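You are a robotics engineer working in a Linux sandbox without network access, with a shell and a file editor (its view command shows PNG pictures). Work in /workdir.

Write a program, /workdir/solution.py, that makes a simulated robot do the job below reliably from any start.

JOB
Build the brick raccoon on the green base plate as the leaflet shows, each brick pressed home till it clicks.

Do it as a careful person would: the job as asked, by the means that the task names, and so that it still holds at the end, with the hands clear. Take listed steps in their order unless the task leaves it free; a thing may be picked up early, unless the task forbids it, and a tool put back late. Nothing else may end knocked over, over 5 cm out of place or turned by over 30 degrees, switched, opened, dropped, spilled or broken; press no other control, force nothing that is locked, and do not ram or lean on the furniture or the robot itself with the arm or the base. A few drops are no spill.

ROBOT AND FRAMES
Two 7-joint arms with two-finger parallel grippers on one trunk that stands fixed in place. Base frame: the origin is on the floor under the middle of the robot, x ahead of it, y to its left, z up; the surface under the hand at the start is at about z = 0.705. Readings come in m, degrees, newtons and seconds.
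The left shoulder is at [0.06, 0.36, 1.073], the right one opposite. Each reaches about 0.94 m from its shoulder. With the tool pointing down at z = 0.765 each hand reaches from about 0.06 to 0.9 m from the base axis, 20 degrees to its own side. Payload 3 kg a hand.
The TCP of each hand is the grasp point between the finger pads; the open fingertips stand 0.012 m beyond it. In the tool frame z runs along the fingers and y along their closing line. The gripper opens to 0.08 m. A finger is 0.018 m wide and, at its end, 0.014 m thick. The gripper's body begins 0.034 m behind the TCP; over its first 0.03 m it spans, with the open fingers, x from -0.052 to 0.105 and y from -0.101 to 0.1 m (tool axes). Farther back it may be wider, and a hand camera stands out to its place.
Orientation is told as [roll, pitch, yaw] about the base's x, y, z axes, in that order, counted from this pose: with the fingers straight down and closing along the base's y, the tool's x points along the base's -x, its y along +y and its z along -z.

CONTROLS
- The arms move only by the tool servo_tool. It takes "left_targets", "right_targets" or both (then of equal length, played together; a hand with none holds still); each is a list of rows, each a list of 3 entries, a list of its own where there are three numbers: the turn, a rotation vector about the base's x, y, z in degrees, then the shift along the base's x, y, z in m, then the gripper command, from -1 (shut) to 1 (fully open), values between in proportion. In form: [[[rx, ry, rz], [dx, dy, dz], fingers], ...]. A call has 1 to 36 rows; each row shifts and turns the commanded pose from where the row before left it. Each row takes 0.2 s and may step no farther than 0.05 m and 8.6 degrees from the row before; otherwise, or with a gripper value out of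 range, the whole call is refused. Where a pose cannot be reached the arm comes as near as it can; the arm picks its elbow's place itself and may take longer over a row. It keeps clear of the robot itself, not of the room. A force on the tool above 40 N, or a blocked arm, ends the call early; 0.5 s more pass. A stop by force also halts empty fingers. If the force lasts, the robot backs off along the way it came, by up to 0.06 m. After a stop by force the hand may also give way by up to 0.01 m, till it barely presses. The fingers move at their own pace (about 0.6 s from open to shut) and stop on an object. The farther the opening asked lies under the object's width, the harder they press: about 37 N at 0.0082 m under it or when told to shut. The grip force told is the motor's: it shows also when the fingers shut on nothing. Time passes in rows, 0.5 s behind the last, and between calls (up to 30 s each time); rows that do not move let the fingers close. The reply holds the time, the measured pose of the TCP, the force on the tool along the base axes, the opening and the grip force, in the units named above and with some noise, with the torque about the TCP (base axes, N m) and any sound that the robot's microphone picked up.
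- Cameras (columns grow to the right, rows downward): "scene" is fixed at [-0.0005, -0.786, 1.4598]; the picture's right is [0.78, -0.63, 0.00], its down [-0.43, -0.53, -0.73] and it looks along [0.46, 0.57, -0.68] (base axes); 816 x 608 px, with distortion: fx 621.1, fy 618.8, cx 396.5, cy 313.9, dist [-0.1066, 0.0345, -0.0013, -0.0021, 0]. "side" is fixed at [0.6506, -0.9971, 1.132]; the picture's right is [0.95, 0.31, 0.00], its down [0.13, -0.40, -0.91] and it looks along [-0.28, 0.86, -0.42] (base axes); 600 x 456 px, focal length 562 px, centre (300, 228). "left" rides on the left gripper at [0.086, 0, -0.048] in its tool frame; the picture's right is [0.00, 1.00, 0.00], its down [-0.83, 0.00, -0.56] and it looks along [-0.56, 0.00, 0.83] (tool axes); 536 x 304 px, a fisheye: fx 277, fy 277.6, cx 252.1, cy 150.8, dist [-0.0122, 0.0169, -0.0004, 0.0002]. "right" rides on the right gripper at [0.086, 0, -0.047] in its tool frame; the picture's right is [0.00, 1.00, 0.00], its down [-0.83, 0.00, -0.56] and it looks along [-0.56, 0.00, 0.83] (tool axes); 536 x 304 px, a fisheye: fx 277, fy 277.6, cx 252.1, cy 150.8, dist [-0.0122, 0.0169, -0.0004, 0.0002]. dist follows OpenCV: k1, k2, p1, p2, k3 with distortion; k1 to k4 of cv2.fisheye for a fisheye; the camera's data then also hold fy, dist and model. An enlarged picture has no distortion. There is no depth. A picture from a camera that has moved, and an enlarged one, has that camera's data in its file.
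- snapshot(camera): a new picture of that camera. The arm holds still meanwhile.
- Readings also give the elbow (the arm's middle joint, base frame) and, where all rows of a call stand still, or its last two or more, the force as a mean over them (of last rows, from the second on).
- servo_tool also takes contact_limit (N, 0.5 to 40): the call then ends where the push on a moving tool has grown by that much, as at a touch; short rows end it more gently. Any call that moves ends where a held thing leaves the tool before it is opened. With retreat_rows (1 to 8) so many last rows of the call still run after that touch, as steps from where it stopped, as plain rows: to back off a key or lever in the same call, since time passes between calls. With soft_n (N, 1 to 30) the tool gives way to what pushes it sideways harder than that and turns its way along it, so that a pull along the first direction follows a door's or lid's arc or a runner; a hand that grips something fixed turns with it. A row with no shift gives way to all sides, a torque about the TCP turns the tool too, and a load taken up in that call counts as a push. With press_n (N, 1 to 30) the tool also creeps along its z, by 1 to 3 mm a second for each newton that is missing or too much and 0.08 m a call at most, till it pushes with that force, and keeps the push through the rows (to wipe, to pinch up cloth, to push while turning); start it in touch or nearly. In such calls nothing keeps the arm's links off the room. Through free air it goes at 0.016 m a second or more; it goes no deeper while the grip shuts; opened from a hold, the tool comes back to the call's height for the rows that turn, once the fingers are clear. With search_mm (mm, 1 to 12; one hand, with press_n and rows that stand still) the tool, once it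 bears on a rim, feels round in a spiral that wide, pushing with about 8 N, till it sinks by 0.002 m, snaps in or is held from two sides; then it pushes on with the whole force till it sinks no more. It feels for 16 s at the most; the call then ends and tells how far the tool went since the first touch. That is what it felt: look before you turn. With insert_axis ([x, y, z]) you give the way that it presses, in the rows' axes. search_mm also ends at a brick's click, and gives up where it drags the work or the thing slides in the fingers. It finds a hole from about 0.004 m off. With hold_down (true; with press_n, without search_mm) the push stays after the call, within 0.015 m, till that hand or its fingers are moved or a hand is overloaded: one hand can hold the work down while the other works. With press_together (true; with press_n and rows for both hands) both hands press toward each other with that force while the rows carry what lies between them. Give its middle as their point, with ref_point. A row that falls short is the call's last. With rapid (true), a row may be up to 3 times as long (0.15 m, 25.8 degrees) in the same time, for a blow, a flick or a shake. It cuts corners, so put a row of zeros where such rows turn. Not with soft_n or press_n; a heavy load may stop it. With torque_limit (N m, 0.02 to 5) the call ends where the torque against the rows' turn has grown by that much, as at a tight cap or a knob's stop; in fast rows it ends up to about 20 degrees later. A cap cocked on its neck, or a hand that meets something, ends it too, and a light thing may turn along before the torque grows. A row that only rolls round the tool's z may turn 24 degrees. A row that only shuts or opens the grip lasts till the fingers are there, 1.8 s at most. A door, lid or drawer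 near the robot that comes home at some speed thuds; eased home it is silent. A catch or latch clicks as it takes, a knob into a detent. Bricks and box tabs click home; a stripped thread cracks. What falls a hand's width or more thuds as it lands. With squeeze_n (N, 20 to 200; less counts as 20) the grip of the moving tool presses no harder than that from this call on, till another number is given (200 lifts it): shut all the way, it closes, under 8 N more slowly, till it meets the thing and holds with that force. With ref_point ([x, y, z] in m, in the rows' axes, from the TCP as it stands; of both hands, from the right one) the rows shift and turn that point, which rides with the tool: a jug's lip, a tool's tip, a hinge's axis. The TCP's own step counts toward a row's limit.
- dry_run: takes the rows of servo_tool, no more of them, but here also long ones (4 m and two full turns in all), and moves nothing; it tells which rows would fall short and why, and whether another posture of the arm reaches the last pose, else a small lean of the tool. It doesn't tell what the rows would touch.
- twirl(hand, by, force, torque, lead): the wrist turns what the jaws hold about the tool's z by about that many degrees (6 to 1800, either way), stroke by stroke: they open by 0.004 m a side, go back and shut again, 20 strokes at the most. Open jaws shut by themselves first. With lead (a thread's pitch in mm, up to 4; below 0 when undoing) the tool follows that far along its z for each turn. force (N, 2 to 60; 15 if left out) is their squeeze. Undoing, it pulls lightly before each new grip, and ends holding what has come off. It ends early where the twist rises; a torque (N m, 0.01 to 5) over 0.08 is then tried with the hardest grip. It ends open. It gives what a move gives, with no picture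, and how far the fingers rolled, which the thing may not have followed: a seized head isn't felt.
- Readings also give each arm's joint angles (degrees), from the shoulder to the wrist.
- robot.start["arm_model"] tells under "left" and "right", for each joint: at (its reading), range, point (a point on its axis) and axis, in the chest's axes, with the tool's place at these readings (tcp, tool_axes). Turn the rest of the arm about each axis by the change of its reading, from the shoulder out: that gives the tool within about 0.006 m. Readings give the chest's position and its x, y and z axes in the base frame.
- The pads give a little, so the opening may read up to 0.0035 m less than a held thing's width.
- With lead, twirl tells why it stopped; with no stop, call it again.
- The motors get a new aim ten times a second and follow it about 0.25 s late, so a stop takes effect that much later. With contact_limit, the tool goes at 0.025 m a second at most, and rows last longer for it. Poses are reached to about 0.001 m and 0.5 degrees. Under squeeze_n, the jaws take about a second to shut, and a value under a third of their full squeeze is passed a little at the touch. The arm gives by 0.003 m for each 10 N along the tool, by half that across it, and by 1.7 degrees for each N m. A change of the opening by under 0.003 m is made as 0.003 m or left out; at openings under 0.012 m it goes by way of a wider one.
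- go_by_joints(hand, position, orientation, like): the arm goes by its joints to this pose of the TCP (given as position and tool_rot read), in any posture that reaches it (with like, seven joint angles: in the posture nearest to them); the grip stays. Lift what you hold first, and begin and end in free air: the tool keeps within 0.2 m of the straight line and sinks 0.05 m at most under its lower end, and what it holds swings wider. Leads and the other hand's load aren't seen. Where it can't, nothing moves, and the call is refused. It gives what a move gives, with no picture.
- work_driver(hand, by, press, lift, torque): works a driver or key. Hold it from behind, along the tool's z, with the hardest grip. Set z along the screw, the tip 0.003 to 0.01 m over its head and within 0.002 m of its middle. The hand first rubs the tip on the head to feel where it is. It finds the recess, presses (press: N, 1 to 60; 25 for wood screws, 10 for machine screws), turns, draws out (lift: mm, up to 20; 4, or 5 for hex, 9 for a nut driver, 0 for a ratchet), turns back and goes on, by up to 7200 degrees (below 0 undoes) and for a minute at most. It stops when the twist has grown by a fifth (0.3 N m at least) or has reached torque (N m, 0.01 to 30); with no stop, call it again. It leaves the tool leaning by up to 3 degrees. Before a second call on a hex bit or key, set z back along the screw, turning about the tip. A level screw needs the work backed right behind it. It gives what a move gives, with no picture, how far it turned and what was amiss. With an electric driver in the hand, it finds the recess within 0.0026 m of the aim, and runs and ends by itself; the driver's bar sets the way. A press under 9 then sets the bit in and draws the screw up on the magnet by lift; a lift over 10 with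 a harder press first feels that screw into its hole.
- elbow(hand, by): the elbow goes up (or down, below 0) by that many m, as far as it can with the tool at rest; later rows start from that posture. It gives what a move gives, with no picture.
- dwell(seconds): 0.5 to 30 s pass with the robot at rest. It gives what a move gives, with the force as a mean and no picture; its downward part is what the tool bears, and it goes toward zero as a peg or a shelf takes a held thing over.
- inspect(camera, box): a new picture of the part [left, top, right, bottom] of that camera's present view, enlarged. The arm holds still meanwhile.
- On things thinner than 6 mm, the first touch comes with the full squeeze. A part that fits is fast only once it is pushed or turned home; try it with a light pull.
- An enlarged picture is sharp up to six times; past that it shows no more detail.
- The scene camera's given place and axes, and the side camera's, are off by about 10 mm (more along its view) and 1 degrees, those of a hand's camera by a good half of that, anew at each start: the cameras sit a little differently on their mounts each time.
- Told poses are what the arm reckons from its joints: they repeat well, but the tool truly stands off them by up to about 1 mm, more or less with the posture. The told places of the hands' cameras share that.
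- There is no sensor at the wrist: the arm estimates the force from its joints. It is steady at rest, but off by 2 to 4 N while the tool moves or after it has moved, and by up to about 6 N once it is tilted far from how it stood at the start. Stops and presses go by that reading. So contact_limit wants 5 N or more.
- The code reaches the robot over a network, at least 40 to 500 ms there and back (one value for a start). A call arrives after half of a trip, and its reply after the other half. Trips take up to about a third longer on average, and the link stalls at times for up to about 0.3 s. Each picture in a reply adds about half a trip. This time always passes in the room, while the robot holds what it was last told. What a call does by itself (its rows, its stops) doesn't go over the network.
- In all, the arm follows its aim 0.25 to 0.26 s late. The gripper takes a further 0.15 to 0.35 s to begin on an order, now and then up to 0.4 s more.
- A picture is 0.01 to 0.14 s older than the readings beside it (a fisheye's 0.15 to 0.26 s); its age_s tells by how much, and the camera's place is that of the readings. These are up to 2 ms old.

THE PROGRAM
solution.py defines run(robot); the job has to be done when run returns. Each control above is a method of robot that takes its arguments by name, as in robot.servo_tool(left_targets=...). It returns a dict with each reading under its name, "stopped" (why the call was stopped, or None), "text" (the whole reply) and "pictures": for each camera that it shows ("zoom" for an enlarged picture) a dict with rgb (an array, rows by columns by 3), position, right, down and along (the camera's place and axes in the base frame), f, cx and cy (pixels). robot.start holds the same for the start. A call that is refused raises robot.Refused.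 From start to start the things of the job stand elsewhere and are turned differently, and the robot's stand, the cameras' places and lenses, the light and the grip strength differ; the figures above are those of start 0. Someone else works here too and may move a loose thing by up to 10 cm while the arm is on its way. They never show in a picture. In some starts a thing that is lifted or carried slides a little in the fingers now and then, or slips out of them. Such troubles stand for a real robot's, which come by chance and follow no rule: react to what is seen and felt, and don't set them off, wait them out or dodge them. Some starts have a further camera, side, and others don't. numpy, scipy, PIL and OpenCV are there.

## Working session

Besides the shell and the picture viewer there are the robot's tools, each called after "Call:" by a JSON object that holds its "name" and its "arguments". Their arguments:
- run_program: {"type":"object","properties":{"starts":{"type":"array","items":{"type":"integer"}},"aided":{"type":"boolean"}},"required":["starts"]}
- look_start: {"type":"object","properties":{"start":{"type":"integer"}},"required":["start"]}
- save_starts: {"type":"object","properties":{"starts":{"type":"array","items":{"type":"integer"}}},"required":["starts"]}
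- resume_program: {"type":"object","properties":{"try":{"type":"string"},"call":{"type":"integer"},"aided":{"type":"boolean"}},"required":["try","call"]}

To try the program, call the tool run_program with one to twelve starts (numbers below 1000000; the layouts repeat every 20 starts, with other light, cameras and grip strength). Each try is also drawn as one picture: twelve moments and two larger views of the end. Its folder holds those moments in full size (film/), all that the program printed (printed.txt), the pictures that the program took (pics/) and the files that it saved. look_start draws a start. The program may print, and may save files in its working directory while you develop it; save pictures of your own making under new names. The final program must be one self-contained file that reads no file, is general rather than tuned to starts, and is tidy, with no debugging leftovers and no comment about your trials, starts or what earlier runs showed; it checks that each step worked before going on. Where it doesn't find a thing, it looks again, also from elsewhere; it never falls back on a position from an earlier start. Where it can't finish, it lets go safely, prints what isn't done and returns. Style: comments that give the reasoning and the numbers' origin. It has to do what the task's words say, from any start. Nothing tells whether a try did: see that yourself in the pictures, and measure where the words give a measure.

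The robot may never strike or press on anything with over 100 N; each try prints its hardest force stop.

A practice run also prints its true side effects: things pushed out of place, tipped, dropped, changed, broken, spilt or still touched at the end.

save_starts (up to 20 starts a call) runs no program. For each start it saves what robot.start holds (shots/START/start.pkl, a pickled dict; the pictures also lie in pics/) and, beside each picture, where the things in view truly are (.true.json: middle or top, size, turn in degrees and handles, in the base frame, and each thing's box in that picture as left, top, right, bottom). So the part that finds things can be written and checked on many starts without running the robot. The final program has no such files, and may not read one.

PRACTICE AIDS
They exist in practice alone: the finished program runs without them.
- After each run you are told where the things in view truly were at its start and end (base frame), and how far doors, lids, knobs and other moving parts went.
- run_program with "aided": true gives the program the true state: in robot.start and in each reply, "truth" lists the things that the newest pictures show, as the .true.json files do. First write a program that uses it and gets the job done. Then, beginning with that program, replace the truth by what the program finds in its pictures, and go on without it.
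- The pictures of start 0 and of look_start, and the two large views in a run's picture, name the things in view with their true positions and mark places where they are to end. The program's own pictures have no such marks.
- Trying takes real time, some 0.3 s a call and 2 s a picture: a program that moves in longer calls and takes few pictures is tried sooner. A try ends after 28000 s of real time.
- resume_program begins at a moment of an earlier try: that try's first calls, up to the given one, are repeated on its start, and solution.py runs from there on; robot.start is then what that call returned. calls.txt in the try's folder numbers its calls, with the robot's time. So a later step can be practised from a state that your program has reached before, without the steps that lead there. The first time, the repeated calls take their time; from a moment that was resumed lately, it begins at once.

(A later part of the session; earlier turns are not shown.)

```bash
cd /workdir && ls && wc -l src/*.py && cat mk.sh && cat dev/dbg.py && cat dev/exp_drop.py && cat dev/res.py
```

```text
dev
mk.sh
pics
runs
shots
solution.py
src
start0
view
  129 src/10_geometry.py
   31 src/12_raccoon.py
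  196 src/20_vision.py
  115 src/22_search.py
  169 src/24_bricks.py
   76 src/26_table.py
  148 src/30_scene.py
  187 src/40_arm.py
  226 src/50_plan.py
  511 src/60_build.py
 1788 total
#!/bin/bash
cd /workdir; cat src/*.py "$@" > solution.py; python -c "import ast;ast.parse(open('solution.py').read())" && wc -l solution.py


# ---- development only
import pickle,time,traceback
np.set_printoptions(precision=4,suppress=True,linewidth=200)
_LOG=open('log.txt','w'); _N=[0,0.0]; _REC=[]
def log(*a):
    print('[%d %.0fs]'%tuple(_N),*a,file=_LOG,flush=True)
def _p(T): return '(%.4f %.4f %.4f y%.1f)'%(*T[:3,3],yaw_of(T))
def _extra(r): return ' | '.join(l for l in r['text'].split('\n') if not l.startswith(('left_','right_','chest','time','left joints','right joints','picture','truth')) and l.strip())[:420]
class Spy:
    def __init__(s,robot): s.r=robot; s.start=robot.start; s.Refused=robot.Refused
    def __getattr__(s,name):
        def call(**k):
            r=getattr(s.r,name)(**k); _N[0]+=1; _N[1]=r.get('time',_N[1])
            if name=='servo_tool':
                side='left' if 'left_targets' in k else 'right'; o={a:b for a,b in k.items() if 'targets' not in a}; e=_extra(r)
                if e and e!='heard: click' and not e.startswith('stops so far') or '|' in e: log('  servo',side,len(k[side+'_targets']),o,'pos',r[side+'_position'],'F',r[side+'_ft_force'],'w',r[side+'_grip_width'],e)
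            elif name!='inspect' or 'heard' in r['text']: log('  ',name,k,[int(a) for a in r.get(k.get('hand','')+'_joint angles',[])],r.get(k.get('hand','')+'_position'),_extra(r))
            return r
        return call
def _wrap(cls,name,after):
    f=getattr(cls,name) if cls else globals()[name]
    def g(*a,**k):
        t=time.process_time(); r=f(*a,**k); after(r,time.process_time()-t,*a,**k); return r
    if cls: setattr(cls,name,g)
    else: globals()[name]=g
def _rel(T): return '%s mm rot %s'%((T[:3,3]*1000).round(2),turn_vector(T[:3,:3]).round(2))
_wrap(Builder,'calibrate',lambda r,t,s,arm: log('cal',arm.side,_rel(arm.correction),_p(s.scene.plate)))
_wrap(Builder,'survey',lambda r,t,s: log('survey',len(s.scene.loose),'missing',s.scene.missing(),'trays',[_p(T) for T in s.scene.trays],'plate',_p(s.scene.plate),'cpu %.0f'%t))
_wrap(Planner,'next_move',lambda m,t,s,slot: log('PLAN',slot,'->',m and (m.arm.side,m.brick.colour,m.brick.shape,_p(m.brick.pose),'grip',(m.grip.pose[:3,3]*1000).round(1).tolist(),'open %.0f'%(m.opening*1000),'cost %.1f'%m.cost,'slot' if m.slot else 'SHIFT '+_p(m.goal)),'cpu %.1f'%t))
_wrap(Scene,'notice',lambda r,t,s,*a: log('  notice',[(b.colour,b.shape,round(b.quality,2),round(b.shades[0],2))+(() if b.upright else ('TIPPED',)) for b in r[0]],'patches',len(r[1]),'missing',s.missing(),'cpu %.1f'%t))
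_wrap(Scene,'track',lambda f,t,s,*a,**k: log('  track',k,f and ('q %.2f'%f.quality,_p(f.pose),'tilt',turn_vector(f.pose[:3,:3]@turn(UP,-yaw_of(f.pose)))[:2].round(2).tolist(),'last %.2f'%f.of(f.part==len(s.built))),'cpu %.1f'%t))
_wrap(None,'held_pose',lambda f,t,view,arm,shape,exp,bl: log('  held q %.2f'%f.quality,_rel(inverse(arm.tool)@f.pose@inverse(exp)@arm.tool),'cpu %.1f'%t))
_wrap(Builder,'pick',lambda r,t,s,m: log('  pick',r,'w',m.arm.width))
_TR=[]
def _pr(r,t,s,arm,tool,*a,**k):
    log('  PRESS',r.clicked,'taken' if r.taken else 'BLOCKED',s.held and s.held.shape,'at (%.1f %.1f)'%tuple(carry(inverse(tool),r.touch)[:2]*1000),' '.join('%.1f|%.0f'%((T-tool)[2,3]*1000,F[2]) for T,F in _TR),'drift (%.1f %.1f)'%tuple((inverse(tool)@arm.tool)[:2,3]*1000))
_wrap(Builder,'press',_pr)
_wrap(Builder,'thumb',lambda r,t,s,slot: log('  THUMB',slot,r))
_wrap(Builder,'finish',lambda r,t,s,*a: log('  finish',r,'joined',s.link.joined,'built',len(s.scene.built),'' if r and s.link.joined==len(s.scene.built) else 'DOUBT'))
_wrap(Builder,'firm_up',lambda r,t,s,*a: log('FIRM done',s.link.joined,len(s.scene.built)))
_wrap(Builder,'put_aside',lambda r,t,s,*a: log('REGRIP put aside'))
_wrap(Builder,'take_aim',lambda r,t,s,*a: s.hanging and log('  HANGING'))
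_wrap(Builder,'lost',lambda r,t,s,*a: log('LOST handled'))
_wrap(Builder,'search',lambda r,t,s,*a: log('SEARCH done, missing',s.scene.missing()))
_wrap(Builder,'find_building',lambda r,t,s,*a: log('FOUND building',_p(s.scene.plate)))
_run=run
def run(robot):
    try: _run(Spy(robot))
    except Exception:
        log(traceback.format_exc()); print(traceback.format_exc()[-600:])
def _dump(b):
    sc=b.scene
    def br(x): return x and dict(x.__dict__,solid=None)
    arms=[{k:(dict(v,rgb=np.zeros(v['rgb'].shape[:2]+(0,))) if k=='lens' else v) for k,v in a.__dict__.items() if k not in('link','reply')} for a in b.arms]
    extra={k:v for k,v in b.__dict__.items() if k not in ('robot','arms','active','scene','planner','held','fresh') and isinstance(v,(int,float,bool,np.ndarray,str))}
    pickle.dump(dict(arms=arms,replies=[{k:v for k,v in a.reply.items() if k!='pictures'} for a in b.arms],active=b.active and b.active.side,held=br(b.held),extra=extra,
        scene=dict(plate=sc.plate,table=sc.table,trays=sc.trays,clutter=sc.clutter),loose=[br(x) for x in sc.loose],built=[RACCOON.index(s) for s in sc.built]),open('state_%d.pkl'%_N[0],'wb'))
def _restore(robot,d):
    b=object.__new__(Builder); b.link=Link(robot) if robot else None; b.arms=[]
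    def br(x):
        if not x: return None
        o=object.__new__(Brick); o.__dict__.update(x); o.solid=SHAPES[o.shape]; return o
    for a,r in zip(d['arms'],d['replies']):
        o=object.__new__(Arm); o.__dict__.update(a); o.link=b.link; o.reply=r; b.arms.append(o)
    b.active={a.side:a for a in b.arms}.get(d['active']); b.held=br(d['held']); b.fresh=[]; b.__dict__.update(d['extra'])
    sc=b.scene=Scene(d['scene']['plate']); sc.__dict__.update(d['scene']); sc.loose=[br(x) for x in d['loose']]
    sc.count_built(len(d['built'])); b.move=None; b.hanging=False
    if b.link: b.link.sounds['click']=len(d['built'])
    b.planner=Planner(sc,b.arms); return b
def _before(cls,name,pre):
    f=getattr(cls,name)
    def g(*a,**k): pre(*a,**k); return f(*a,**k)
    setattr(cls,name,g)
_before(Builder,'fill',lambda s,slot: (_dump(s),log('== FILL',slot)))
_VLOG=open('verbose.txt','w')
_before(Builder,'press',lambda *a,**k: _TR.clear())
def _fl(r,t,s,poses,**k):
    _TR.append((s.tool,s.force))
    print('[%d %.0fs]'%tuple(_N),s.side,len(poses),k,'tool',(s.tool[:3,3]*1000).round(2),'aim-tool',((s.aim-s.tool)[:3,3]*1000).round(2),turn_vector(s.aim[:3,:3]@s.tool[:3,:3].T).round(2),'F',s.force,'w',s.width,r,'J',s.link.joined,file=_VLOG,flush=True)
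_wrap(Arm,'follow',_fl)
_LAST={}
_lc=Link.call
def _call(s,name,**k):
    r=_lc(s,name,**k)
    if r.get('truth'): _LAST['t']=r['truth']
    return r
Link.call=_call
def things():
    t=_LAST['t']; t=t.get('things',t) if isinstance(t,dict) else t
    return [x for x in t if 'brick' in x['name']]
def drop(b,rng,brick,target,tilt):
    sc=b.scene
    for _ in range(3):
        m=cheapest(b.planner.holds(brick,sc.boxes(b.planner.others(brick))))
        if not m: return None
        if brick in b.fresh: break
        b.examine(m); brick=min(sc.loose,key=lambda o:norm(o.middle-brick.middle))
    if not m.arm.reaches(tool_pose(target+0.1*UP,m.arm.bearing(target))) or m.arm.sign*target[1]<-0.15: return None
    if not b.pick(m): return None
    arm=m.arm
    lean=rng.normal(size=2); lean*=tilt/norm(lean)
    tool=arm.drawn_in(tool_pose(target+0.06*UP,arm.bearing(target)-45*arm.sign+rng.uniform(-90,90),lean[0],lean[1]*0.7))
    pts=np.vstack([hand_points(0.06),b.load()])
    while clearance(carry(tool,pts),np.vstack([sc.boxes(),sc.clutter]))<0.012 or carry(tool,pts)[:,2].min()<sc.table+0.03: tool=pose(0.005*UP)@tool
    b.travel(arm,tool)
    arm.go(arm.aim,opening=0.06,rest=3); b.held=None; b.rise(arm,0.03)
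    return brick,tool[:3,3]
def experiment(b):
    rng=np.random.default_rng(SEED); sc=b.scene; done=[]; n=0
    for _ in range(60):
        if n>=COUNT: break
        want=WANT[n%len(WANT)]
        c=[o for o in sc.loose if not hasattr(o,'odd') and all(norm(o.middle-d)>0.08 for d in done)]
        c=[o for o in c if o.shape==want] or c
        if not c: break
        brick=c[rng.integers(len(c))]
        kind=rng.choice(['free','rim','brick','plate'],p=[.35,.2,.25,.2])
        if kind=='plate': target=carry(sc.plate,[rng.uniform(-.07,.07),rng.uniform(-.04,.04),0])
        elif kind=='rim': r=sc.rims()[rng.integers(len(sc.rims()))]; s=rng.uniform(-.1,.1); target=np.array([r[0]+s*np.cos(r[2]),r[1]+s*np.sin(r[2]),sc.table])
        elif kind=='brick': target=sc.loose[rng.integers(len(sc.loose))].pose[:3,3]+np.append(rng.normal(size=2)*0.015,0)
        else: target=brick.pose[:3,3]+rng.uniform(.2,.8)*(sc.plate-brick.pose)[:3,3]
        if any(norm((target-d)[:2])<0.13 for d in done) or not sc.work_area(target,-0.03): continue
        r=drop(b,rng,brick,target,rng.choice([0,25,45,60],p=[.15,.25,.3,.3]))
        if r is None: continue
        brick,at=r; arm=b.active
        top=b.overlook(arm,at,0.2); fingers=arm.fingers()
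        known=[o.middle for o in sc.loose]+[carry(T,s.middle) for s,T in sc.parts()[1:]]
        size={'2x2':0.032,'slope':0.032,'2x3':0.048,'2x6':0.096}[brick.shape]
        T=[x for x in things() if brick.colour in x['name'] and ('sloped' in x['name'])==(brick.shape=='slope') and ({'2x3':'three','2x6':'six'}.get(brick.shape,'by-two') in x['name'])]
        if not T: log('no truth',brick.shape); continue
        t=max(T,key=lambda x:min([norm(np.array(x['centre'])-k) for k in known]+[0.03])-0.01*norm(np.array(x['centre'])-at))
        c=np.array(t['centre']); log('DROP',n,kind,brick.colour,brick.shape,'rolled %.3f'%norm((c-at)[:2]),{k:v for k,v in t.items() if k not in('box','name')})
        views=b.look_round(c+np.append(rng.normal(size=2)*0.008,0))
        pk=lambda v:dict(v.view.__dict__,rgb=v.view.rgb.astype(np.uint8))
        _dump(b)
        pickle.dump(dict(top=pk(top),fingers=[(s.low,s.high,T) for s,T in fingers],views=[pk(v) for v in views],truth=t,shape=brick.shape,colour=brick.colour,at=at,state=pickle.load(open('state_%d.pkl'%_N[0],'rb'))),open('drop_%d.pkl'%n,'wb'))
        odd=Brick('2x6' if brick.shape=='2x6' else '2x3',pose(c-[0,0,0.004],yaw=t['yaw']),1,0,0); odd.odd=True; sc.loose.append(odd); done.append(c); n+=1
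    b.park(b.active)
# usage: res.py RUN CALL [experiment.py]  -> solution.py that resumes from the saved state
import sys,base64,glob,zlib
run,call=sys.argv[1:3]
src=''.join(open(f).read() for f in sorted(glob.glob('/workdir/src/*.py')))+open('/workdir/dev/dbg.py').read()
blob=base64.b64encode(zlib.compress(open('/workdir/runs/%s/state_%s.pkl'%(run,call),'rb').read())).decode()
src+='''
import base64,zlib
_STATE=pickle.loads(zlib.decompress(base64.b64decode("%s")))
_N[0]=%s
def experiment(b): b.build()
'''%(blob,call)
if len(sys.argv)>3: src+=open(sys.argv[3]).read()
src+='''
def run(robot):
    try: experiment(_restore(Spy(robot),_STATE))
    except Exception:
        log(traceback.format_exc()); print(traceback.format_exc()[-600:])
'''
open('/workdir/solution.py','w').write(src)
```

```bash
cd /workdir && cat src/00* src/10_geometry.py src/12_raccoon.py src/20_vision.py 2>/dev/null
```

```text
import collections
import contextlib
import functools
import itertools
import re

import cv2
import numpy as np
from scipy.optimize import least_squares, linear_sum_assignment
from scipy.spatial.transform import Rotation

MM = 0.001
UP = np.array([0.0, 0.0, 1.0])

# Sizes of the bricks, measured in enlarged pictures against the 16 mm stud pitch.
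PITCH = 16 * MM
HEIGHT = 19.2 * MM
PLATE_HEIGHT = 6.4 * MM
STUD_HEIGHT = 4.2 * MM
STUD_RADIUS = 4.6 * MM
HOLE_RADIUS = 2.85 * MM
SLOPE_LIP = 6.7 * MM
PLAY = 0.1 * MM         # each wall stands so far inside its grid line
BEVEL = 0.1 * MM        # and the edges that show lie this much further in


def turn(axis, degrees):
    """Rotation matrix about a unit axis."""
    return cv2.Rodrigues(np.asarray(axis, float) * np.radians(degrees))[0]


def pose(place=(0, 0, 0), axes=None, yaw=0.0):
    """4 x 4 pose from a place and either its axes or a turn about the vertical."""
    T = np.eye(4)
    T[:3, :3] = turn(UP, yaw) if axes is None else axes
    T[:3, 3] = place
    return T


def inverse(T):
    return pose(-T[:3, :3].T @ T[:3, 3], T[:3, :3].T)


def carry(T, points):
    """Points of a frame, told in the frame's parent."""
    return np.asarray(points, float) @ T[:3, :3].T + T[:3, 3]


def turn_vector(R):
    """Rotation vector in degrees."""
    return Rotation.from_matrix(R).as_rotvec(degrees=True)


def blend(A, B, share):
    """The pose that lies this share of the way from A to B."""
    return pose(A[:3, 3] + share * (B - A)[:3, 3], turn(turn_vector(B[:3, :3] @ A[:3, :3].T), share) @ A[:3, :3])


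def norm(v):
    return float(np.linalg.norm(v))


def unit(v):
    return v / np.maximum(np.linalg.norm(v, axis=-1, keepdims=True), 1e-12)


def yaw_of(T):
    return float(np.degrees(np.arctan2(T[1, 0], T[0, 0])))


def wrap(angle, period=360.0):
    return (angle + period / 2) % period - period / 2


class Solid:
    """A convex prism (an x-z outline drawn out along y) with studs on top."""

    def __init__(self, outline, y_from, y_to, studs=()):
        n = len(outline)
        self.corners = np.array([(x, y, z) for y in (y_from, y_to) for x, z in outline])
        sides = np.roll(outline, -1, 0) - np.array(outline)
        normals = unit(np.array([(dz, 0, -dx) for dx, dz in sides]))
        self.normals = np.vstack([normals, [(0, -1, 0), (0, 1, 0)]])
        self.offsets = (self.corners @ self.normals.T).max(0)
        # Each edge: its two corners and the two faces that meet there.
        self.edges = [(i + k * n, (i + 1) % n + k * n, i, n + k) for k in (0, 1) for i in range(n)]
        self.edges += [(i, i + n, i, (i - 1) % n) for i in range(n)]
        self.studs = np.array(studs, float).reshape(-1, 3)
        self.low, self.high = self.corners.min(0), self.corners.max(0)
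        self.middle = (self.low + self.high) / 2
        ring = STUD_RADIUS * np.array([(np.cos(a), np.sin(a), 0) for a in np.arange(8) * np.pi / 4])
        self.hull = np.vstack([self.corners] + [stud + ring for stud in self.studs])

    def hides(self, points, eye, margin):
        """Which points (own frame) the solid, grown by margin, hides from the eye."""
        rays = eye - points
        gap = self.offsets + margin - points @ self.normals.T
        rate = rays @ self.normals.T
        at = gap / np.where(np.abs(rate) < 1e-12, 1e-12, rate)
        enter = np.where(rate <= -1e-12, at, 0).max(1).clip(0)
        hidden = enter < np.where(rate > -1e-12, at, 1).min(1)
        if len(self.studs):
            top = self.studs[0, 2] - 0.2 * MM
            rise = np.where(np.abs(rays[:, 2]) < 1e-9, 1e-9, rays[:, 2])
            ends = np.sort([(top - STUD_HEIGHT - points[:, 2]) / rise, (top - points[:, 2]) / rise], 0).clip(0, 1)
            apart = self.studs[None, :, :2] - points[:, None, :2]
            flat = rays[:, None, :2]
            at = (apart * flat).sum(2) / np.maximum((flat ** 2).sum(2), 1e-12)
            at = at.clip(ends[0][:, None], ends[1][:, None])
            near = ((apart - at[..., None] * flat) ** 2).sum(2) < (STUD_RADIUS + 0.7 * MM) ** 2
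            hidden |= near.any(1) & (ends[1] > ends[0])
        return hidden


def block(low, high):
    return Solid([(low[0], low[2]), (high[0], low[2]), (high[0], high[2]), (low[0], high[2])], low[1], high[1])


def brick_solid(length, width, height=HEIGHT, sloped=False):
    """A brick with its origin in the middle of its underside; a slope falls toward +x."""
    a, b = (n * PITCH / 2 - PLAY - BEVEL for n in (length, width))
    roof = [(a, SLOPE_LIP), (0, height - BEVEL)] if sloped else [(a, height - BEVEL)]
    studs = [((i - (length - 1) / 2) * PITCH, (j - (width - 1) / 2) * PITCH, height + STUD_HEIGHT)
             for i in range(1 if sloped else length) for j in range(width)]
    return Solid([(-a, BEVEL), (a, BEVEL)] + roof + [(-a, height - BEVEL)], -b, b, studs)


SHAPES = {"2x2": brick_solid(2, 2), "2x3": brick_solid(3, 2), "2x6": brick_solid(6, 2),
          "slope": brick_solid(2, 2, sloped=True), "plate": brick_solid(10, 6, PLATE_HEIGHT)}


class Slot:
    """Where the leaflet puts a brick, in the plate's frame: x along the plate, y to the back."""

    def __init__(self, step, colour, shape, x, y=0, yaw=0):
        self.step, self.colour, self.shape, self.solid = step, colour, shape, SHAPES[shape]
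        self.pose = pose((x * PITCH, y * PITCH, PLATE_HEIGHT + (step - 2) * HEIGHT), yaw=yaw)

    def studs(self):
        """How many studs the brick sits on."""
        studs = np.vstack([SHAPES["plate"].studs] + [carry(other.pose, other.solid.studs) for other in RACCOON])
        studs = carry(inverse(self.pose), studs)
        return int(((studs > self.solid.low) & (studs < self.solid.high)).all(1).sum())

    def __str__(self):
        return f"step {self.step}: {self.colour} {self.shape} at stud {self.pose[0, 3] / PITCH:+.0f}"


# The leaflet's steps 2 to 9, a layer each (step 1 is the bare plate). Places are in studs from the plate's
# middle. Within a step the middle brick goes first, so that none has to be fitted in between two others.
RACCOON = [Slot(*row) for row in (
    (2, "black", "2x3", -3, -0.5, 90), (2, "black", "2x3", 1, -0.5, 90), (2, "grey", "2x2", 4),
    (3, "grey", "2x6", -1), (3, "black", "2x2", 4),
    (4, "white", "2x2", -1), (4, "grey", "2x2", -3), (4, "grey", "2x2", 1), (4, "grey", "2x2", 4),
    (5, "white", "2x2", -1), (5, "grey", "slope", -3, 0, 180), (5, "grey", "slope", 1), (5, "black", "slope", 4),
    (6, "white", "2x6", -1),
    (7, "grey", "2x2", -1), (7, "black", "2x2", -3), (7, "black", "2x2", 1),
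    (8, "grey", "2x6", -1),
    (9, "black", "slope", -3), (9, "black", "slope", 1, 0, 180))]


def camera_pose(picture):
    """The camera's pose as told with a picture, its rounded axes made square again."""
    u, _, vt = np.linalg.svd(np.array([picture["right"], picture["down"], picture["along"]], float).T)
    return pose(picture["position"], u @ vt)


class View:
    """An enlarged (so undistorted) picture with the pose of its camera."""

    def __init__(self, picture, correction=None):
        self.told = camera_pose(picture)
        self.pose = self.told if correction is None else self.told @ correction
        self.f = picture["f"]
        self.centre = np.array([picture["cx"], picture["cy"]]) - 0.5    # pixel middles are whole numbers
        self.rgb = picture["rgb"].astype(np.float32)

    @property
    def eye(self):
        return self.pose[:3, 3]

    def project(self, points):
        q = (np.asarray(points) - self.eye) @ self.pose[:3, :3]
        return self.centre + self.f * q[..., :2] / np.maximum(q[..., 2:], 1e-3)

    def on_level(self, pixels, z):
        """Where the pixels' rays meet the level plane at height z."""
        q = (np.asarray(pixels, float) - self.centre) / self.f
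        rays = np.concatenate([q, np.ones_like(q[..., :1])], -1) @ self.pose[:3, :3].T
        return self.eye + rays * (z - self.eye[2]) / np.minimum(rays[..., 2:], -0.05)

    def pixel_size(self, point):
        return max((point - self.eye) @ self.pose[:3, 2], 0.02) / self.f

    def shows(self, pixels, margin=0):
        size = np.array(self.rgb.shape[1::-1])
        return ((pixels >= margin) & (pixels <= size - 1 - margin)).all(-1)

    def sample(self, image, pixels):
        """Values of an image of this view at any array of pixels."""
        grid = np.ascontiguousarray(pixels, np.float32)
        flat = grid.reshape(len(grid), -1, 2)
        values = cv2.remap(image, flat, None, cv2.INTER_LINEAR, borderMode=cv2.BORDER_REPLICATE)
        return values.reshape(grid.shape[:-1] + image.shape[2:])

    def coarse(self, factor):
        """The same view with pixels so many times as large."""
        small = object.__new__(View)
        small.__dict__.update(self.__dict__)
        side = int(round(len(self.rgb) / max(factor, 1.0)))
        scale = side / len(self.rgb)
        small.rgb = cv2.resize(self.rgb, (side, side), interpolation=cv2.INTER_AREA)
        small.f, small.centre = self.f * scale, (self.centre + 0.5) * scale - 0.5
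        return small


class Model:
    """Solids that are fixed to each other, as points on their edges and on the rims of their stud holes."""

    def __init__(self, parts, spacing=2.5 * MM, rim_points=12):
        self.parts = parts
        rows = []
        for index, (solid, T) in enumerate(parts):
            R = T[:3, :3]
            for i, j, face_a, face_b in solid.edges:
                start, along = solid.corners[i], solid.corners[j] - solid.corners[i]
                n = max(1, int(norm(along) / spacing))
                faces = R @ solid.normals[face_a], R @ solid.normals[face_b]
                rows += [(carry(T, start + along * (k + 1) / (n + 1)), R @ unit(along), *faces, index, -1)
                         for k in range(n)]
            for number, stud in enumerate(solid.studs):
                for a in np.arange(rim_points) * 2 * np.pi / rim_points:
                    point = stud + HOLE_RADIUS * np.array([np.cos(a), np.sin(a), 0])
                    rows.append((carry(T, point), R @ (-np.sin(a), np.cos(a), 0), R[:, 2], R[:, 2], index, number))
        columns = [np.array(column) for column in zip(*rows)]
        buried = np.zeros(len(rows), bool)
        for index, (solid, T) in enumerate(parts):
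            depth = (carry(inverse(T), columns[0]) @ solid.normals.T - solid.offsets).max(1)
            buried |= (depth < -0.5 * MM) & (columns[4] != index)
        self.points, self.tangents, self.face_a, self.face_b, self.part, self.stud = (c[~buried] for c in columns)
        self.hull = np.vstack([carry(T, solid.hull) for solid, T in parts])
        self.middle = (self.hull.min(0) + self.hull.max(0)) / 2

    def seen(self, T, view, blockers=()):
        """Indices of the points that the view shows with the model at pose T."""
        eye = carry(inverse(T), view.eye)
        sight = unit(eye - self.points)
        facing = np.stack([(sight * self.face_a).sum(1), (sight * self.face_b).sum(1)])
        # A face seen under less than 7 degrees has its edges too near together to tell apart.
        keep = (facing.max(0) > np.where(self.stud < 0, 0.12, 0.3))
        keep = np.flatnonzero(keep & view.shows(view.project(carry(T, self.points)), 4))
        others = [(solid, inverse(T) @ place, 1.0 * MM) for solid, place in blockers]
        for solid, place, margin in [(s, p, -0.05 * MM) for s, p in self.parts] + others:
            back = inverse(place)
            lifted = self.points[keep] + 0.3 * MM * sight[keep]
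            keep = keep[~solid.hides(carry(back, lifted), carry(back, eye), margin)]
        return keep

    def trace(self, T, view, keep):
        """Places, pixels and picture normals of these points; on a hole's rim the normal points outward."""
        points = carry(T, self.points[keep])
        pixels = view.project(points)
        along = unit(view.project(points + 0.2 * MM * self.tangents[keep] @ T[:3, :3].T) - pixels)
        return points, pixels, np.stack([-along[:, 1], along[:, 0]], 1)


MODELS = {name: Model([(solid, np.eye(4))]) for name, solid in SHAPES.items()}


def edge_profiles(view, pixels, normals, holes, half, length):
    """How edge-like the picture is (0 to 1) at each pixel's step along the normals, from -half to half.

    Each profile is a mean over `length` pixels along the edge, which lifts black-on-black edges out of the
    grain. The contrast is taken against the root of the brightness, as the grain grows that way too.
    """
    across = np.arange(-half - 2, half + 3)[None, :, None, None] * normals[:, None, None]
    tangents = np.stack([normals[:, 1], -normals[:, 0]], 1) * np.where(holes, 0.45, 1.0)[:, None]
    along = np.linspace(-length / 2, length / 2, 7)[None, None, :, None] * tangents[:, None, None]
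    line = view.sample(view.rgb, pixels[:, None, None] + across + along).mean(2)
    slope = (2 * (line[:, 3:-1] - line[:, 1:-3]) + line[:, 4:] - line[:, :-4]) / 3
    contrast = np.where(holes[:, None], slope.mean(2).clip(0), np.sqrt((slope ** 2).mean(2)))
    return contrast / np.sqrt(line[:, 2:-2].mean(2) + 8)


def strongest_edges(profiles):
    """The three highest peaks of each profile: their offsets in pixels and their strengths (0 to 1)."""
    before, middle, after = profiles[:, :-2], profiles[:, 1:-1], profiles[:, 2:]
    peaks = np.where((middle > before) & (middle >= after), middle, 0)
    shift = 0.5 * (after - before) / np.maximum(2 * middle - before - after, 1e-6)
    offsets = np.arange(middle.shape[1]) - middle.shape[1] // 2 + shift.clip(-0.5, 0.5)
    best = np.argsort(-peaks, 1)[:, :3]
    height = np.take_along_axis(peaks, best, 1)
    return np.take_along_axis(offsets, best, 1), height ** 2 / (height ** 2 + EDGE_CONTRAST ** 2)


EDGE_CONTRAST = 0.8     # about three times what the grain alone gives in edge_profiles


class Fit:
    """A model's pose after fitting, with how well the pictures bear each point out (0 to 1)."""

    def __init__(self, model, T, index, support):
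        self.pose, self.support = T, support
        self.part, self.stud = model.part[index], model.stud[index]
        self.quality = float(support.mean()) if len(support) else 0.0

    def of(self, chosen):
        return float(self.support[chosen].mean()) if chosen.any() else 0.0


def fit_model(model, start, views, freedom, axes=np.eye(3), reach=1.5 * MM, blockers=()):
    """Move the model from `start` till its edges lie on those of the pictures.

    freedom: how far it may be off along (m) and about (degrees) the given axes. Each point is drawn to
    the edges near it, in a window that narrows from `reach` to about a pixel.
    """
    spread = np.concatenate([freedom[:3], np.radians(freedom[3:])])
    pivot, total, T = carry(start, model.middle), np.zeros(6), start
    index, support = np.zeros(0, int), np.zeros(0)
    for window in (reach, reach / 2, reach / 4, 0):
        blocks = []
        for view in views:
            size = view.pixel_size(pivot)
            if window and window < size:
                continue
            view = view.coarse(window / size / 5)
            size = view.pixel_size(pivot)
            keep = model.seen(T, view, blockers)
            if len(keep) < 8:
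                continue
            points, pixels, normals = model.trace(T, view, keep)
            half = int(max(window, 0.5 * MM) / size) + 3
            profiles = edge_profiles(view, pixels, normals, model.stud[keep] >= 0, half, max(2.5 * MM / size, 4))
            offsets, strengths = strongest_edges(profiles)
            moves = [np.tile(a, (len(points), 1)) for a in axes.T] + [np.cross(a, points - pivot) for a in axes.T]
            slopes = np.stack([((view.project(points + 1e-5 * m) - pixels) * normals).sum(1) / 1e-5 for m in moves], 1)
            blocks.append((keep, offsets * size, strengths, slopes * size, np.full(len(keep), max(size, 0.15 * MM))))
        if not blocks:
            continue
        index, offsets, strengths, slopes, grain = (np.concatenate(b) for b in zip(*blocks))
        step = np.zeros(6)
        for share in (0.7, 0.6, 0.5, 0.4, 0.3, 0.25):
            width = np.maximum(window * share, grain)[:, None]
            pull = strengths * np.exp(-0.5 * ((offsets - (slopes @ step)[:, None]) / width) ** 2)
            target = (pull ** 2 * offsets).sum(1) / np.maximum((pull ** 2).sum(1), 1e-12)
            # Neighbouring points err together, so each counts for a ninth of a measurement.
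            weight = pull.max(1) / (3 * grain) ** 2
            normal = slopes.T @ (slopes * weight[:, None]) + np.diag(spread ** -2.0)
            step = np.linalg.solve(normal, slopes.T @ (weight * target) - total / spread ** 2)
        total = total + step
        R = cv2.Rodrigues(axes @ total[3:])[0]
        T = pose(pivot + axes @ total[:3] - R @ pivot, R) @ start
        miss = (offsets - (slopes @ step)[:, None]) / np.maximum(1.2 * grain, 0.3 * MM)[:, None]
        support = (strengths * np.exp(-0.5 * miss ** 2)).max(1)
    return Fit(model, T, index, support)
```

```bash
cd /workdir && cat src/22_search.py src/24_bricks.py src/26_table.py
```

```text
class EdgeMaps:
    """A view at a coarse scale, as maps of edge strength (0 to 1) by direction, for trying many poses."""

    BINS = 16

    def __init__(self, view, point, size=0.7 * MM):
        self.view = view.coarse(size / view.pixel_size(point))
        image = cv2.GaussianBlur(self.view.rgb, (0, 0), 0.7)
        gain = 1 / np.sqrt(image.mean(2, keepdims=True) + 8)
        gx, gy = (cv2.Sobel(image, cv2.CV_32F, a, 1 - a) * gain / 3 for a in (1, 0))
        lines, rims = [], []
        for a in np.arange(self.BINS) * 2 * np.pi / self.BINS:
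            across, along = gx * np.cos(a) + gy * np.sin(a), gy * np.cos(a) - gx * np.sin(a)
            stray = np.sqrt((along ** 2).mean(2))
            lines.append(np.sqrt((across ** 2).mean(2)) - stray)
            rims.append(across.mean(2) - stray)
        maps = np.array(lines + rims, np.float32).clip(0) ** 2
        maps = maps / (maps + EDGE_CONTRAST ** 2)
        self.maps = np.array([0.5 * (m + cv2.dilate(m, np.ones((3, 3)))) for m in maps])
        self.maps[:, [0, -1], :] = self.maps[:, :, [0, -1]] = 0.3

    def rate(self, model, T, shifts, blockers=()):
        """Mean edge strength on the model at pose T moved by each of the shifts."""
        view, side = self.view, self.maps.shape[1]
        keep = model.seen(T, view, blockers)
        if len(keep) < 12:
            return np.zeros(len(shifts))
        keep = keep[::1 + len(keep) // 300]
        points, _, normals = model.trace(T, view, keep)
        bins = np.round(np.arctan2(normals[:, 1], normals[:, 0]) * self.BINS / (2 * np.pi)).astype(int) % self.BINS
        bins += self.BINS * (model.stud[keep] >= 0)
        R = view.pose[:3, :3]
        q = ((points - view.eye) @ R).T.astype(np.float32)[:, None, :] + (shifts @ R).T.astype(np.float32)[:, :, None]
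        u, v = ((q[k] / q[2] * view.f + view.centre[k] + 0.5).astype(np.int32).clip(0, side - 1) for k in (0, 1))
        return self.maps.ravel()[(bins * side + v) * side + u].mean(1)

    def best(self, model, starts, shifts, count=1, blockers=()):
        """The best shift of each start; of those, the `count` best as (rating, pose)."""
        found = []
        for T in starts:
            ratings = self.rate(model, T, shifts, blockers)
            found.append((float(ratings.max()), pose(shifts[ratings.argmax()]) @ T))
        return sorted(found, key=lambda item: -item[0])[:count]


def lattice(x, y, z=0.0, step=1.5 * MM):
    """Shifts on a grid that reaches so far each way along the three axes."""
    ticks = [np.arange(-round(r / step), round(r / step) + 1) * step for r in (x, y, z)]
    return np.array(list(itertools.product(*ticks)))


def spun(T, degrees, axis=UP, about=None):
    """The pose T turned about an axis through its origin or through the given point."""
    about = T[:3, 3] if about is None else about
    R = turn(axis, degrees)
    return pose(about - R @ about, R) @ T


def green_patches(view):
    """Outlines of the patches in the plate's green, largest first; gaps up to 20 mm are bridged."""
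    r, g, b = cv2.GaussianBlur(view.rgb, (0, 0), 1.5).transpose(2, 0, 1) + 4
    mask = ((g > 1.35 * r) & (g > 1.2 * b)).astype(np.uint8)
    mask = cv2.morphologyEx(mask, cv2.MORPH_OPEN, np.ones((3, 3)))
    outlines = cv2.findContours(mask, cv2.RETR_EXTERNAL, cv2.CHAIN_APPROX_NONE)[0]
    return [o[:, 0].astype(float) for o in sorted(outlines, key=cv2.contourArea, reverse=True) if len(o) > 60]


def box_round(points):
    """Middle, length, width and heading of the smallest level rectangle round the points."""
    (x, y), (a, b), angle = cv2.minAreaRect((points[:, :2] / MM).astype(np.float32))
    return np.array([x, y]) * MM, max(a, b) * MM, min(a, b) * MM, angle + (90 if b > a else 0)


def find_bare_plate(view, table):
    """The empty plate in one view, whose camera may still be off by 15 mm; None if it isn't there."""
    model = MODELS["plate"]
    for outline in green_patches(view)[:3]:
        middle, length, width, heading = box_round(view.on_level(outline, table + PLATE_HEIGHT))
        scale = 16 * PITCH / (length + width - 3 * MM)     # the studs and the rim widen the patch a little
        if not (0.8 < scale < 1.25 and 1.3 < length / width < 2.0):
            continue
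        top = view.eye + scale * (np.append(middle, table + PLATE_HEIGHT) - view.eye)
        start = pose(top - PLATE_HEIGHT * UP, yaw=heading)
        starts = [spun(start, a) for a in (-3, -1.5, 0, 1.5, 3)]
        sight = unit(top - view.eye)
        shifts = np.vstack([lattice(6 * MM, 6 * MM) + sight * d * MM for d in (-9, -6, -3, 0, 3, 6, 9)])
        start = EdgeMaps(view, top).best(model, starts, shifts)[0][1]
        fit = fit_model(model, start, [view], [0.01, 0.01, 0.01, 1.5, 1.5, 3], reach=2 * MM)
        if fit.quality > 0.5:
            return fit
    return None


def solve_mount(views, plates):
    """The camera's true seat on the hand: the one with which all views put the plate in one place.

    Returns the correction of the told camera pose, the plate's pose and the remaining miss.
    """
    marks = np.array([(x, y, PLATE_HEIGHT) for x in (-0.04, 0.04) for y in (-0.04, 0.04)])
    plates = [T if T[:3, 0] @ plates[0][:3, 0] > 0 else T @ pose(yaw=180) for T in plates]
    seen = [carry(inverse(view.pose) @ T, marks) for view, T in zip(views, plates)]

    def unpack(x):
        return pose(x[:3], cv2.Rodrigues(x[3:6])[0]), pose(x[6:9], yaw=np.degrees(x[9]))

    def misses(x):
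        correction, plate = unpack(x)
        gaps = [carry(view.told @ correction, points) - carry(plate, marks) for view, points in zip(views, seen)]
        return np.concatenate([np.ravel(gaps) / (0.3 * MM), x[:3] / (8 * MM), x[3:6] / np.radians(1)])

    first = np.concatenate([np.zeros(6), plates[0][:3, 3], [np.radians(yaw_of(plates[0]))]])
    result = least_squares(misses, first, loss="soft_l1", x_scale=1e-3)
    return (*unpack(result.x), float(np.sqrt(np.mean(result.fun[:-6] ** 2))) * 0.3 * MM)


# How many quarter turns about the vertical look different, for each shape.
QUARTERS = {"2x2": 1, "2x3": 2, "2x6": 2, "slope": 4}
# Brightness against the wood beside them: black reads about 0.25, grey 0.73 and white 1.2.
SHADES = {"black": 0.25, "grey": 0.73, "white": 1.2}


class Colours:
    """A view's pixels sorted into bare wood, plate green and the neutral tones of the bricks.

    All is judged against the wood in the same picture, which takes out the camera's cast and exposure.
    """

    def __init__(self, view):
        self.view = view
        r, g, b = cv2.GaussianBlur(view.rgb, (0, 0), 1.2).transpose(2, 0, 1) + 4
        warm, tint = np.log(r / b), np.log(g / np.sqrt(r * b))
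        self.green = (g > 1.35 * r) & (g > 1.2 * b)
        # Wood is 0.35 to 0.75 warm and 0.1 to 0.2 tinted; a neutral brick is about 0.5 less warm than it.
        likely = (warm > 0.3) & (warm < 0.9) & (tint > 0.03) & (tint < 0.3) & (g > 30)
        cooler = warm - (np.median(warm[likely]) if likely.any() else 0.55)
        wood = (np.abs(cooler) < 0.24) & (tint > 0) & (tint < 0.32)
        self.brightness = g
        self.level = self.spread(g, wood & (g > 0.6 * self.spread(g, wood)))
        dark = g < 0.4 * self.level
        self.wood = wood & ~dark
        self.neutral = ((cooler < -0.24) & (cooler > -0.85) | dark) & (np.abs(tint - 0.05) < 0.17) & ~self.green

    @staticmethod
    def spread(image, known):
        """The image's mean over the known pixels round about, within some tenth of the picture."""
        small = [cv2.resize(a.astype(np.float32), (32, 32), interpolation=cv2.INTER_AREA) for a in (image * known, known)]
        total, share = (cv2.GaussianBlur(a, (0, 0), 2.5) + 0.01 * a.mean() + 1e-6 for a in small)
        return cv2.resize(total / share, image.shape[::-1])

    def at(self, image, points):
        """An image's values at the pixels of these points."""
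        return self.view.sample(image.astype(np.float32), self.view.project(points)[:, None])[:, 0]

    def shade(self, shape, T):
        """Brightness of a brick against the wood, on the face that looks up; a slope's roof may glare, so not there."""
        solid = SHAPES[shape]
        if T[2, 2] < 0.9:
            inside = silhouette(self.view, solid, T, -2 * MM, upper=True)
            return float(np.median((self.brightness / self.level)[inside])) if inside.any() else SHADES["grey"]
        top = lattice(solid.high[0] - 2 * MM, solid.high[1] - 2 * MM, step=2 * MM) + HEIGHT * UP
        apart = np.linalg.norm(top[:, None, :2] - solid.studs[None, :, :2], axis=2).min(1)
        top = carry(T, top[(apart > STUD_RADIUS + MM) & (apart < 0.7 * PITCH) & (top[:, 0] < solid.studs[:, 0].max() + 7 * MM)])
        return float(np.median(self.at(self.brightness, top) / self.at(self.level, top)))


def silhouette(view, solid, T, margin=0.0, upper=False):
    """Mask of the pixels that a solid covers, grown by the margin; with `upper`, less its sides.

    The sides are lit by the table, so they can have the very colour of the wood.
    """
    points = carry(T, solid.hull)
    points = points[points[:, 2] > points[:, 2].min() + 5 * MM] if upper else points
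    mask = np.zeros(view.rgb.shape[:2], np.uint8)
    cv2.fillConvexPoly(mask, cv2.convexHull(view.project(points).clip(-9000, 9000).round().astype(np.int32)), 1)
    reach = int(round(abs(margin) / view.pixel_size(points.mean(0))))
    disc = cv2.getStructuringElement(cv2.MORPH_ELLIPSE, (2 * reach + 1,) * 2)
    return (cv2.dilate if margin > 0 else cv2.erode)(mask, disc) > 0


class Brick:
    """A loose brick as seen. `grain` is a pixel's size on it in the best picture, `shades` its brightness in each."""

    def __init__(self, shape, T, quality, grain, shade):
        self.shape, self.solid, self.pose = shape, SHAPES[shape], T
        self.quality, self.grain, self.shades = quality, grain, [shade]
        self.colour = None

    @property
    def middle(self):
        return carry(self.pose, self.solid.middle)

    @property
    def upright(self):
        return self.pose[2, 2] > 0.97

    def unlikeness(self, colour):
        """Glare from the lamps only ever adds brightness, so the darkest sighting counts."""
        return abs(np.sqrt(min(self.shades)) - np.sqrt(SHADES[colour]))

    def overlaps(self, other):
        return any((np.abs(carry(inverse(a.pose), b.middle) - a.solid.middle) < a.solid.high - a.solid.middle + 4 * MM).all()
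                   for a, b in ((self, other), (other, self)))


def guess_bricks(maps, seed, floor_at, span, blockers):
    """The likeliest shapes and poses of an upright brick that covers the seed and is at most `span` long."""
    guesses = []
    for shape, quarters in QUARTERS.items():
        half = SHAPES[shape].high
        if 2 * half[0] > max(span + 10 * MM, 2 * PITCH):
            continue
        step = 3 if shape == "2x6" else 6       # so that no corner is more than 1.3 mm off the nearest try
        shifts = lattice(half[0] - 3 * MM, half[1] - 3 * MM)
        found = []
        for yaw in range(0, 90 * quarters, step):
            start = pose(np.append(seed[:2], floor_at(seed)), yaw=yaw)
            found += maps.best(MODELS[shape], [start], shifts @ start[:3, :3].T, 1, blockers)
        guesses += [(rating, shape, T) for rating, T in sorted(found, key=lambda item: -item[0])[:quarters + 1]]
    top = max(rating for rating, _, _ in guesses)
    return [(shape, pose((T[0, 3], T[1, 3], floor_at(T[:3, 3])), T[:3, :3]))
            for rating, shape, T in guesses if rating > max(top - 0.12, 0.45)]


def weigh(colours, shape, start, blockers):
    """Fit a guess. Returns the evidence for it and the brick, or None if the picture doesn't bear it out.

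    The evidence is a sum over the edge points, so a long brick wins over a short one that matches one end of it.
    """
    view = colours.view
    fit = fit_model(MODELS[shape], start, [view], [3 * MM, 3 * MM, 0.7 * MM, 0.3, 0.3, 4], reach=2 * MM, blockers=blockers)
    inside = silhouette(view, SHAPES[shape], fit.pose, -1.5 * MM, upper=True)
    if len(fit.support) < 30 or not inside.any():
        return None
    filled = 1 - colours.wood[inside].mean()
    if fit.quality < 0.5 or filled < 0.75 or fit.of(fit.stud >= 0) < 0.45:
        return None
    level = pose(fit.pose[:3, 3], yaw=yaw_of(fit.pose))
    brick = Brick(shape, level, fit.quality, view.pixel_size(level[:3, 3]), colours.shade(shape, level))
    return (fit.support - 0.5).sum() * filled ** 2, brick


def find_bricks(colours, floor_at, wanted, blockers, known):
    """The upright bricks that a view shows whole, and the middles of the other brick-coloured patches.

    floor_at gives the height of what lies under a point, wanted tells where to search, and the known bricks
    are tried first where they were.
    """
    view = colours.view
    level = floor_at(view.eye)
    size = view.pixel_size(view.on_level(np.array(view.rgb.shape[:2]) / 2, level))
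    neutral = cv2.morphologyEx(colours.neutral.astype(np.uint8), cv2.MORPH_CLOSE, np.ones((int(3 * MM / size) | 1,) * 2))
    for solid, T in blockers:
        neutral[silhouette(view, solid, T, 2 * MM)] = 0
    pixels = np.stack(np.meshgrid(*(np.arange(n) for n in neutral.shape[::-1])), -1)
    labels = cv2.connectedComponents(neutral)[1]
    left = neutral * wanted(view.on_level(pixels, level + HEIGHT))
    found, patches, blockers, maps = [], [], list(blockers), None
    for _ in range(40):
        depth = cv2.distanceTransform(np.pad(left, 1), cv2.DIST_L2, 3)[1:-1, 1:-1]
        row, column = np.unravel_index(depth.argmax(), depth.shape)
        seed = view.on_level([column, row], level + 0.7 * HEIGHT)
        if depth.max() * view.pixel_size(seed) < 6 * MM:
            break
        cv2.circle(left, (int(column), int(row)), int(depth.max() + 2), 0, -1)
        maps = maps or EdgeMaps(view, seed)
        patch = pixels[labels == labels[row, column]]
        span = box_round(view.on_level(patch, seed[2]))[1] if view.shows(patch, 1).all() else np.inf
        guesses = [(other.shape, other.pose) for other in known if silhouette(view, other.solid, other.pose)[row, column]]
        weighed = [weigh(colours, *guess, blockers) for guess in guesses + guess_bricks(maps, seed, floor_at, span, blockers)]
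        brick = max(filter(None, weighed), key=lambda item: item[0], default=(0, None))[1]
        if brick and brick.quality > 0.66:
            blockers.append((brick.solid, brick.pose))
            left[silhouette(view, brick.solid, brick.pose, 2 * MM)] = 0
        if brick and view.shows(view.project(carry(brick.pose, brick.solid.hull)), 6).all():
            found.append(brick)
        else:
            patches.append(seed)
    bricks = []
    for brick in sorted(found, key=lambda brick: -brick.quality):
        if not any(brick.overlaps(other) for other in bricks):
            bricks.append(brick)
    return bricks, patches


# The trays, measured in pictures from above and by touch.
TRAY_HALF = np.array([133.5 * MM, 148.5 * MM])     # to the middle of the rim
TRAY_FLOOR = 5 * MM
RIM_HEIGHT = 14 * MM
RIM_WIDTH = 6 * MM
CELL = 15 * MM


def level_grid(middle, half, step, z):
    """Points of a level grid as an array of x by y by 3."""
    x, y = (middle[k] + np.arange(-round(half[k] / step), round(half[k] / step) + 1) * step for k in (0, 1))
    return np.stack(np.broadcast_arrays(x[:, None], y[None, :], z), -1)


def find_trays(views, middle, table):
    """Poses of the trays within 0.8 m of the middle, found by their rims: bright lines between two shadows."""
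    step, side = 1.5 * MM, 3
    grid = level_grid(middle, (0.36, 0.8), step, table + RIM_HEIGHT - 2 * MM)
    layers = []
    for colours in views:
        pixels = colours.view.project(grid)
        wood = colours.view.sample(colours.wood.astype(np.float32), pixels) > 0.5
        light = cv2.GaussianBlur(np.log(colours.view.sample(colours.brightness, pixels)), (0, 0), 0.7)
        layers.append((light, wood & colours.view.shows(pixels, 8)))
    seen = np.maximum(sum(wood.astype(np.float32) for _, wood in layers), 1)
    ridges = []
    for axis in (0, 1):
        ridge = sum(wood * (light - (np.roll(light, side, axis) + np.roll(light, -side, axis)) / 2).clip(-0.2, 0.4)
                    for light, wood in layers)
        ridges.append((ridge / seen).astype(np.float32))
    centre = tuple((np.array(grid.shape[1::-1]) - 1) / 2)
    found = []
    for quarter, yaw in itertools.product((0, 1), np.arange(-45, 45, 0.75)):
        half = np.round(TRAY_HALF[::1 - 2 * quarter] / step).astype(int)
        warp = cv2.getRotationMatrix2D(centre, -yaw, 1)
        sides = []
        for axis, ridge in enumerate(ridges):
            box = (2 * half[1], 1) if axis == 0 else (1, 2 * half[0])
            line = cv2.blur(cv2.warpAffine(ridge, warp, grid.shape[1::-1]), box)
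            sides += [np.roll(line, sign * half[axis], axis) for sign in (1, -1)]
        score = np.mean(sides, 0) + np.min(sides, 0)
        for part in (slice(0, int(centre[0])), slice(int(centre[0]), None)):
            row, column = np.unravel_index(score[:, part].argmax(), score[:, part].shape)
            offset = np.array([row - centre[1], column + part.start - centre[0], 0]) * step
            place = np.append(middle[:2], table) + turn(UP, yaw) @ offset
            found.append((score[:, part].max(), pose(place, yaw=yaw + 90 * quarter)))
    trays = []
    for score, T in sorted(found, key=lambda item: -item[0]):
        if score > 0.38 and all(norm(T[:3, 3] - other[:3, 3]) > 2 * TRAY_HALF[0] for other in trays):
            trays.append(T)
    return trays


def find_clutter(sightings, start, table):
    """Middles of the 15 mm cells behind `start` that bear other things, like the leaflet and the toys.

    sightings: views as Colours, each with the known solids in it. A cell counts if some view shows it pale or
    coloured and none shows its wood. That also takes in what a tall thing hides, which errs on the safe side.
    """
    grid = level_grid(start + [0.2, 0, 0], (0.2, 0.8), CELL / 3, table)
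    bare, covered = np.zeros((2,) + grid.shape[:2], bool)
    for colours, known in sightings:
        view = colours.view
        showy = ~colours.wood & (~colours.neutral | (colours.brightness > 0.6 * colours.level))
        free = np.ones_like(showy)
        for solid, T in known:
            free &= ~silhouette(view, solid, T, 4 * MM)
        pixels = view.project(grid)
        for result, mask, share in ((bare, colours.wood, 0.4), (covered, showy, 0.7)):
            result |= cv2.blur(view.sample((mask & free).astype(np.float32), pixels) * view.shows(pixels), (3, 3)) > share
    cells = (covered & ~bare)[::3, ::3]
    cells &= cv2.blur(cells.astype(np.float32), (3, 3)) > 2.5 / 9       # specks and scribbles stand in nobody's way
    # The nearest three cells of each line are all that a hand coming from the robot can meet.
    return grid[::3, ::3][cells & (np.cumsum(cells, 0) <= 3)]
```

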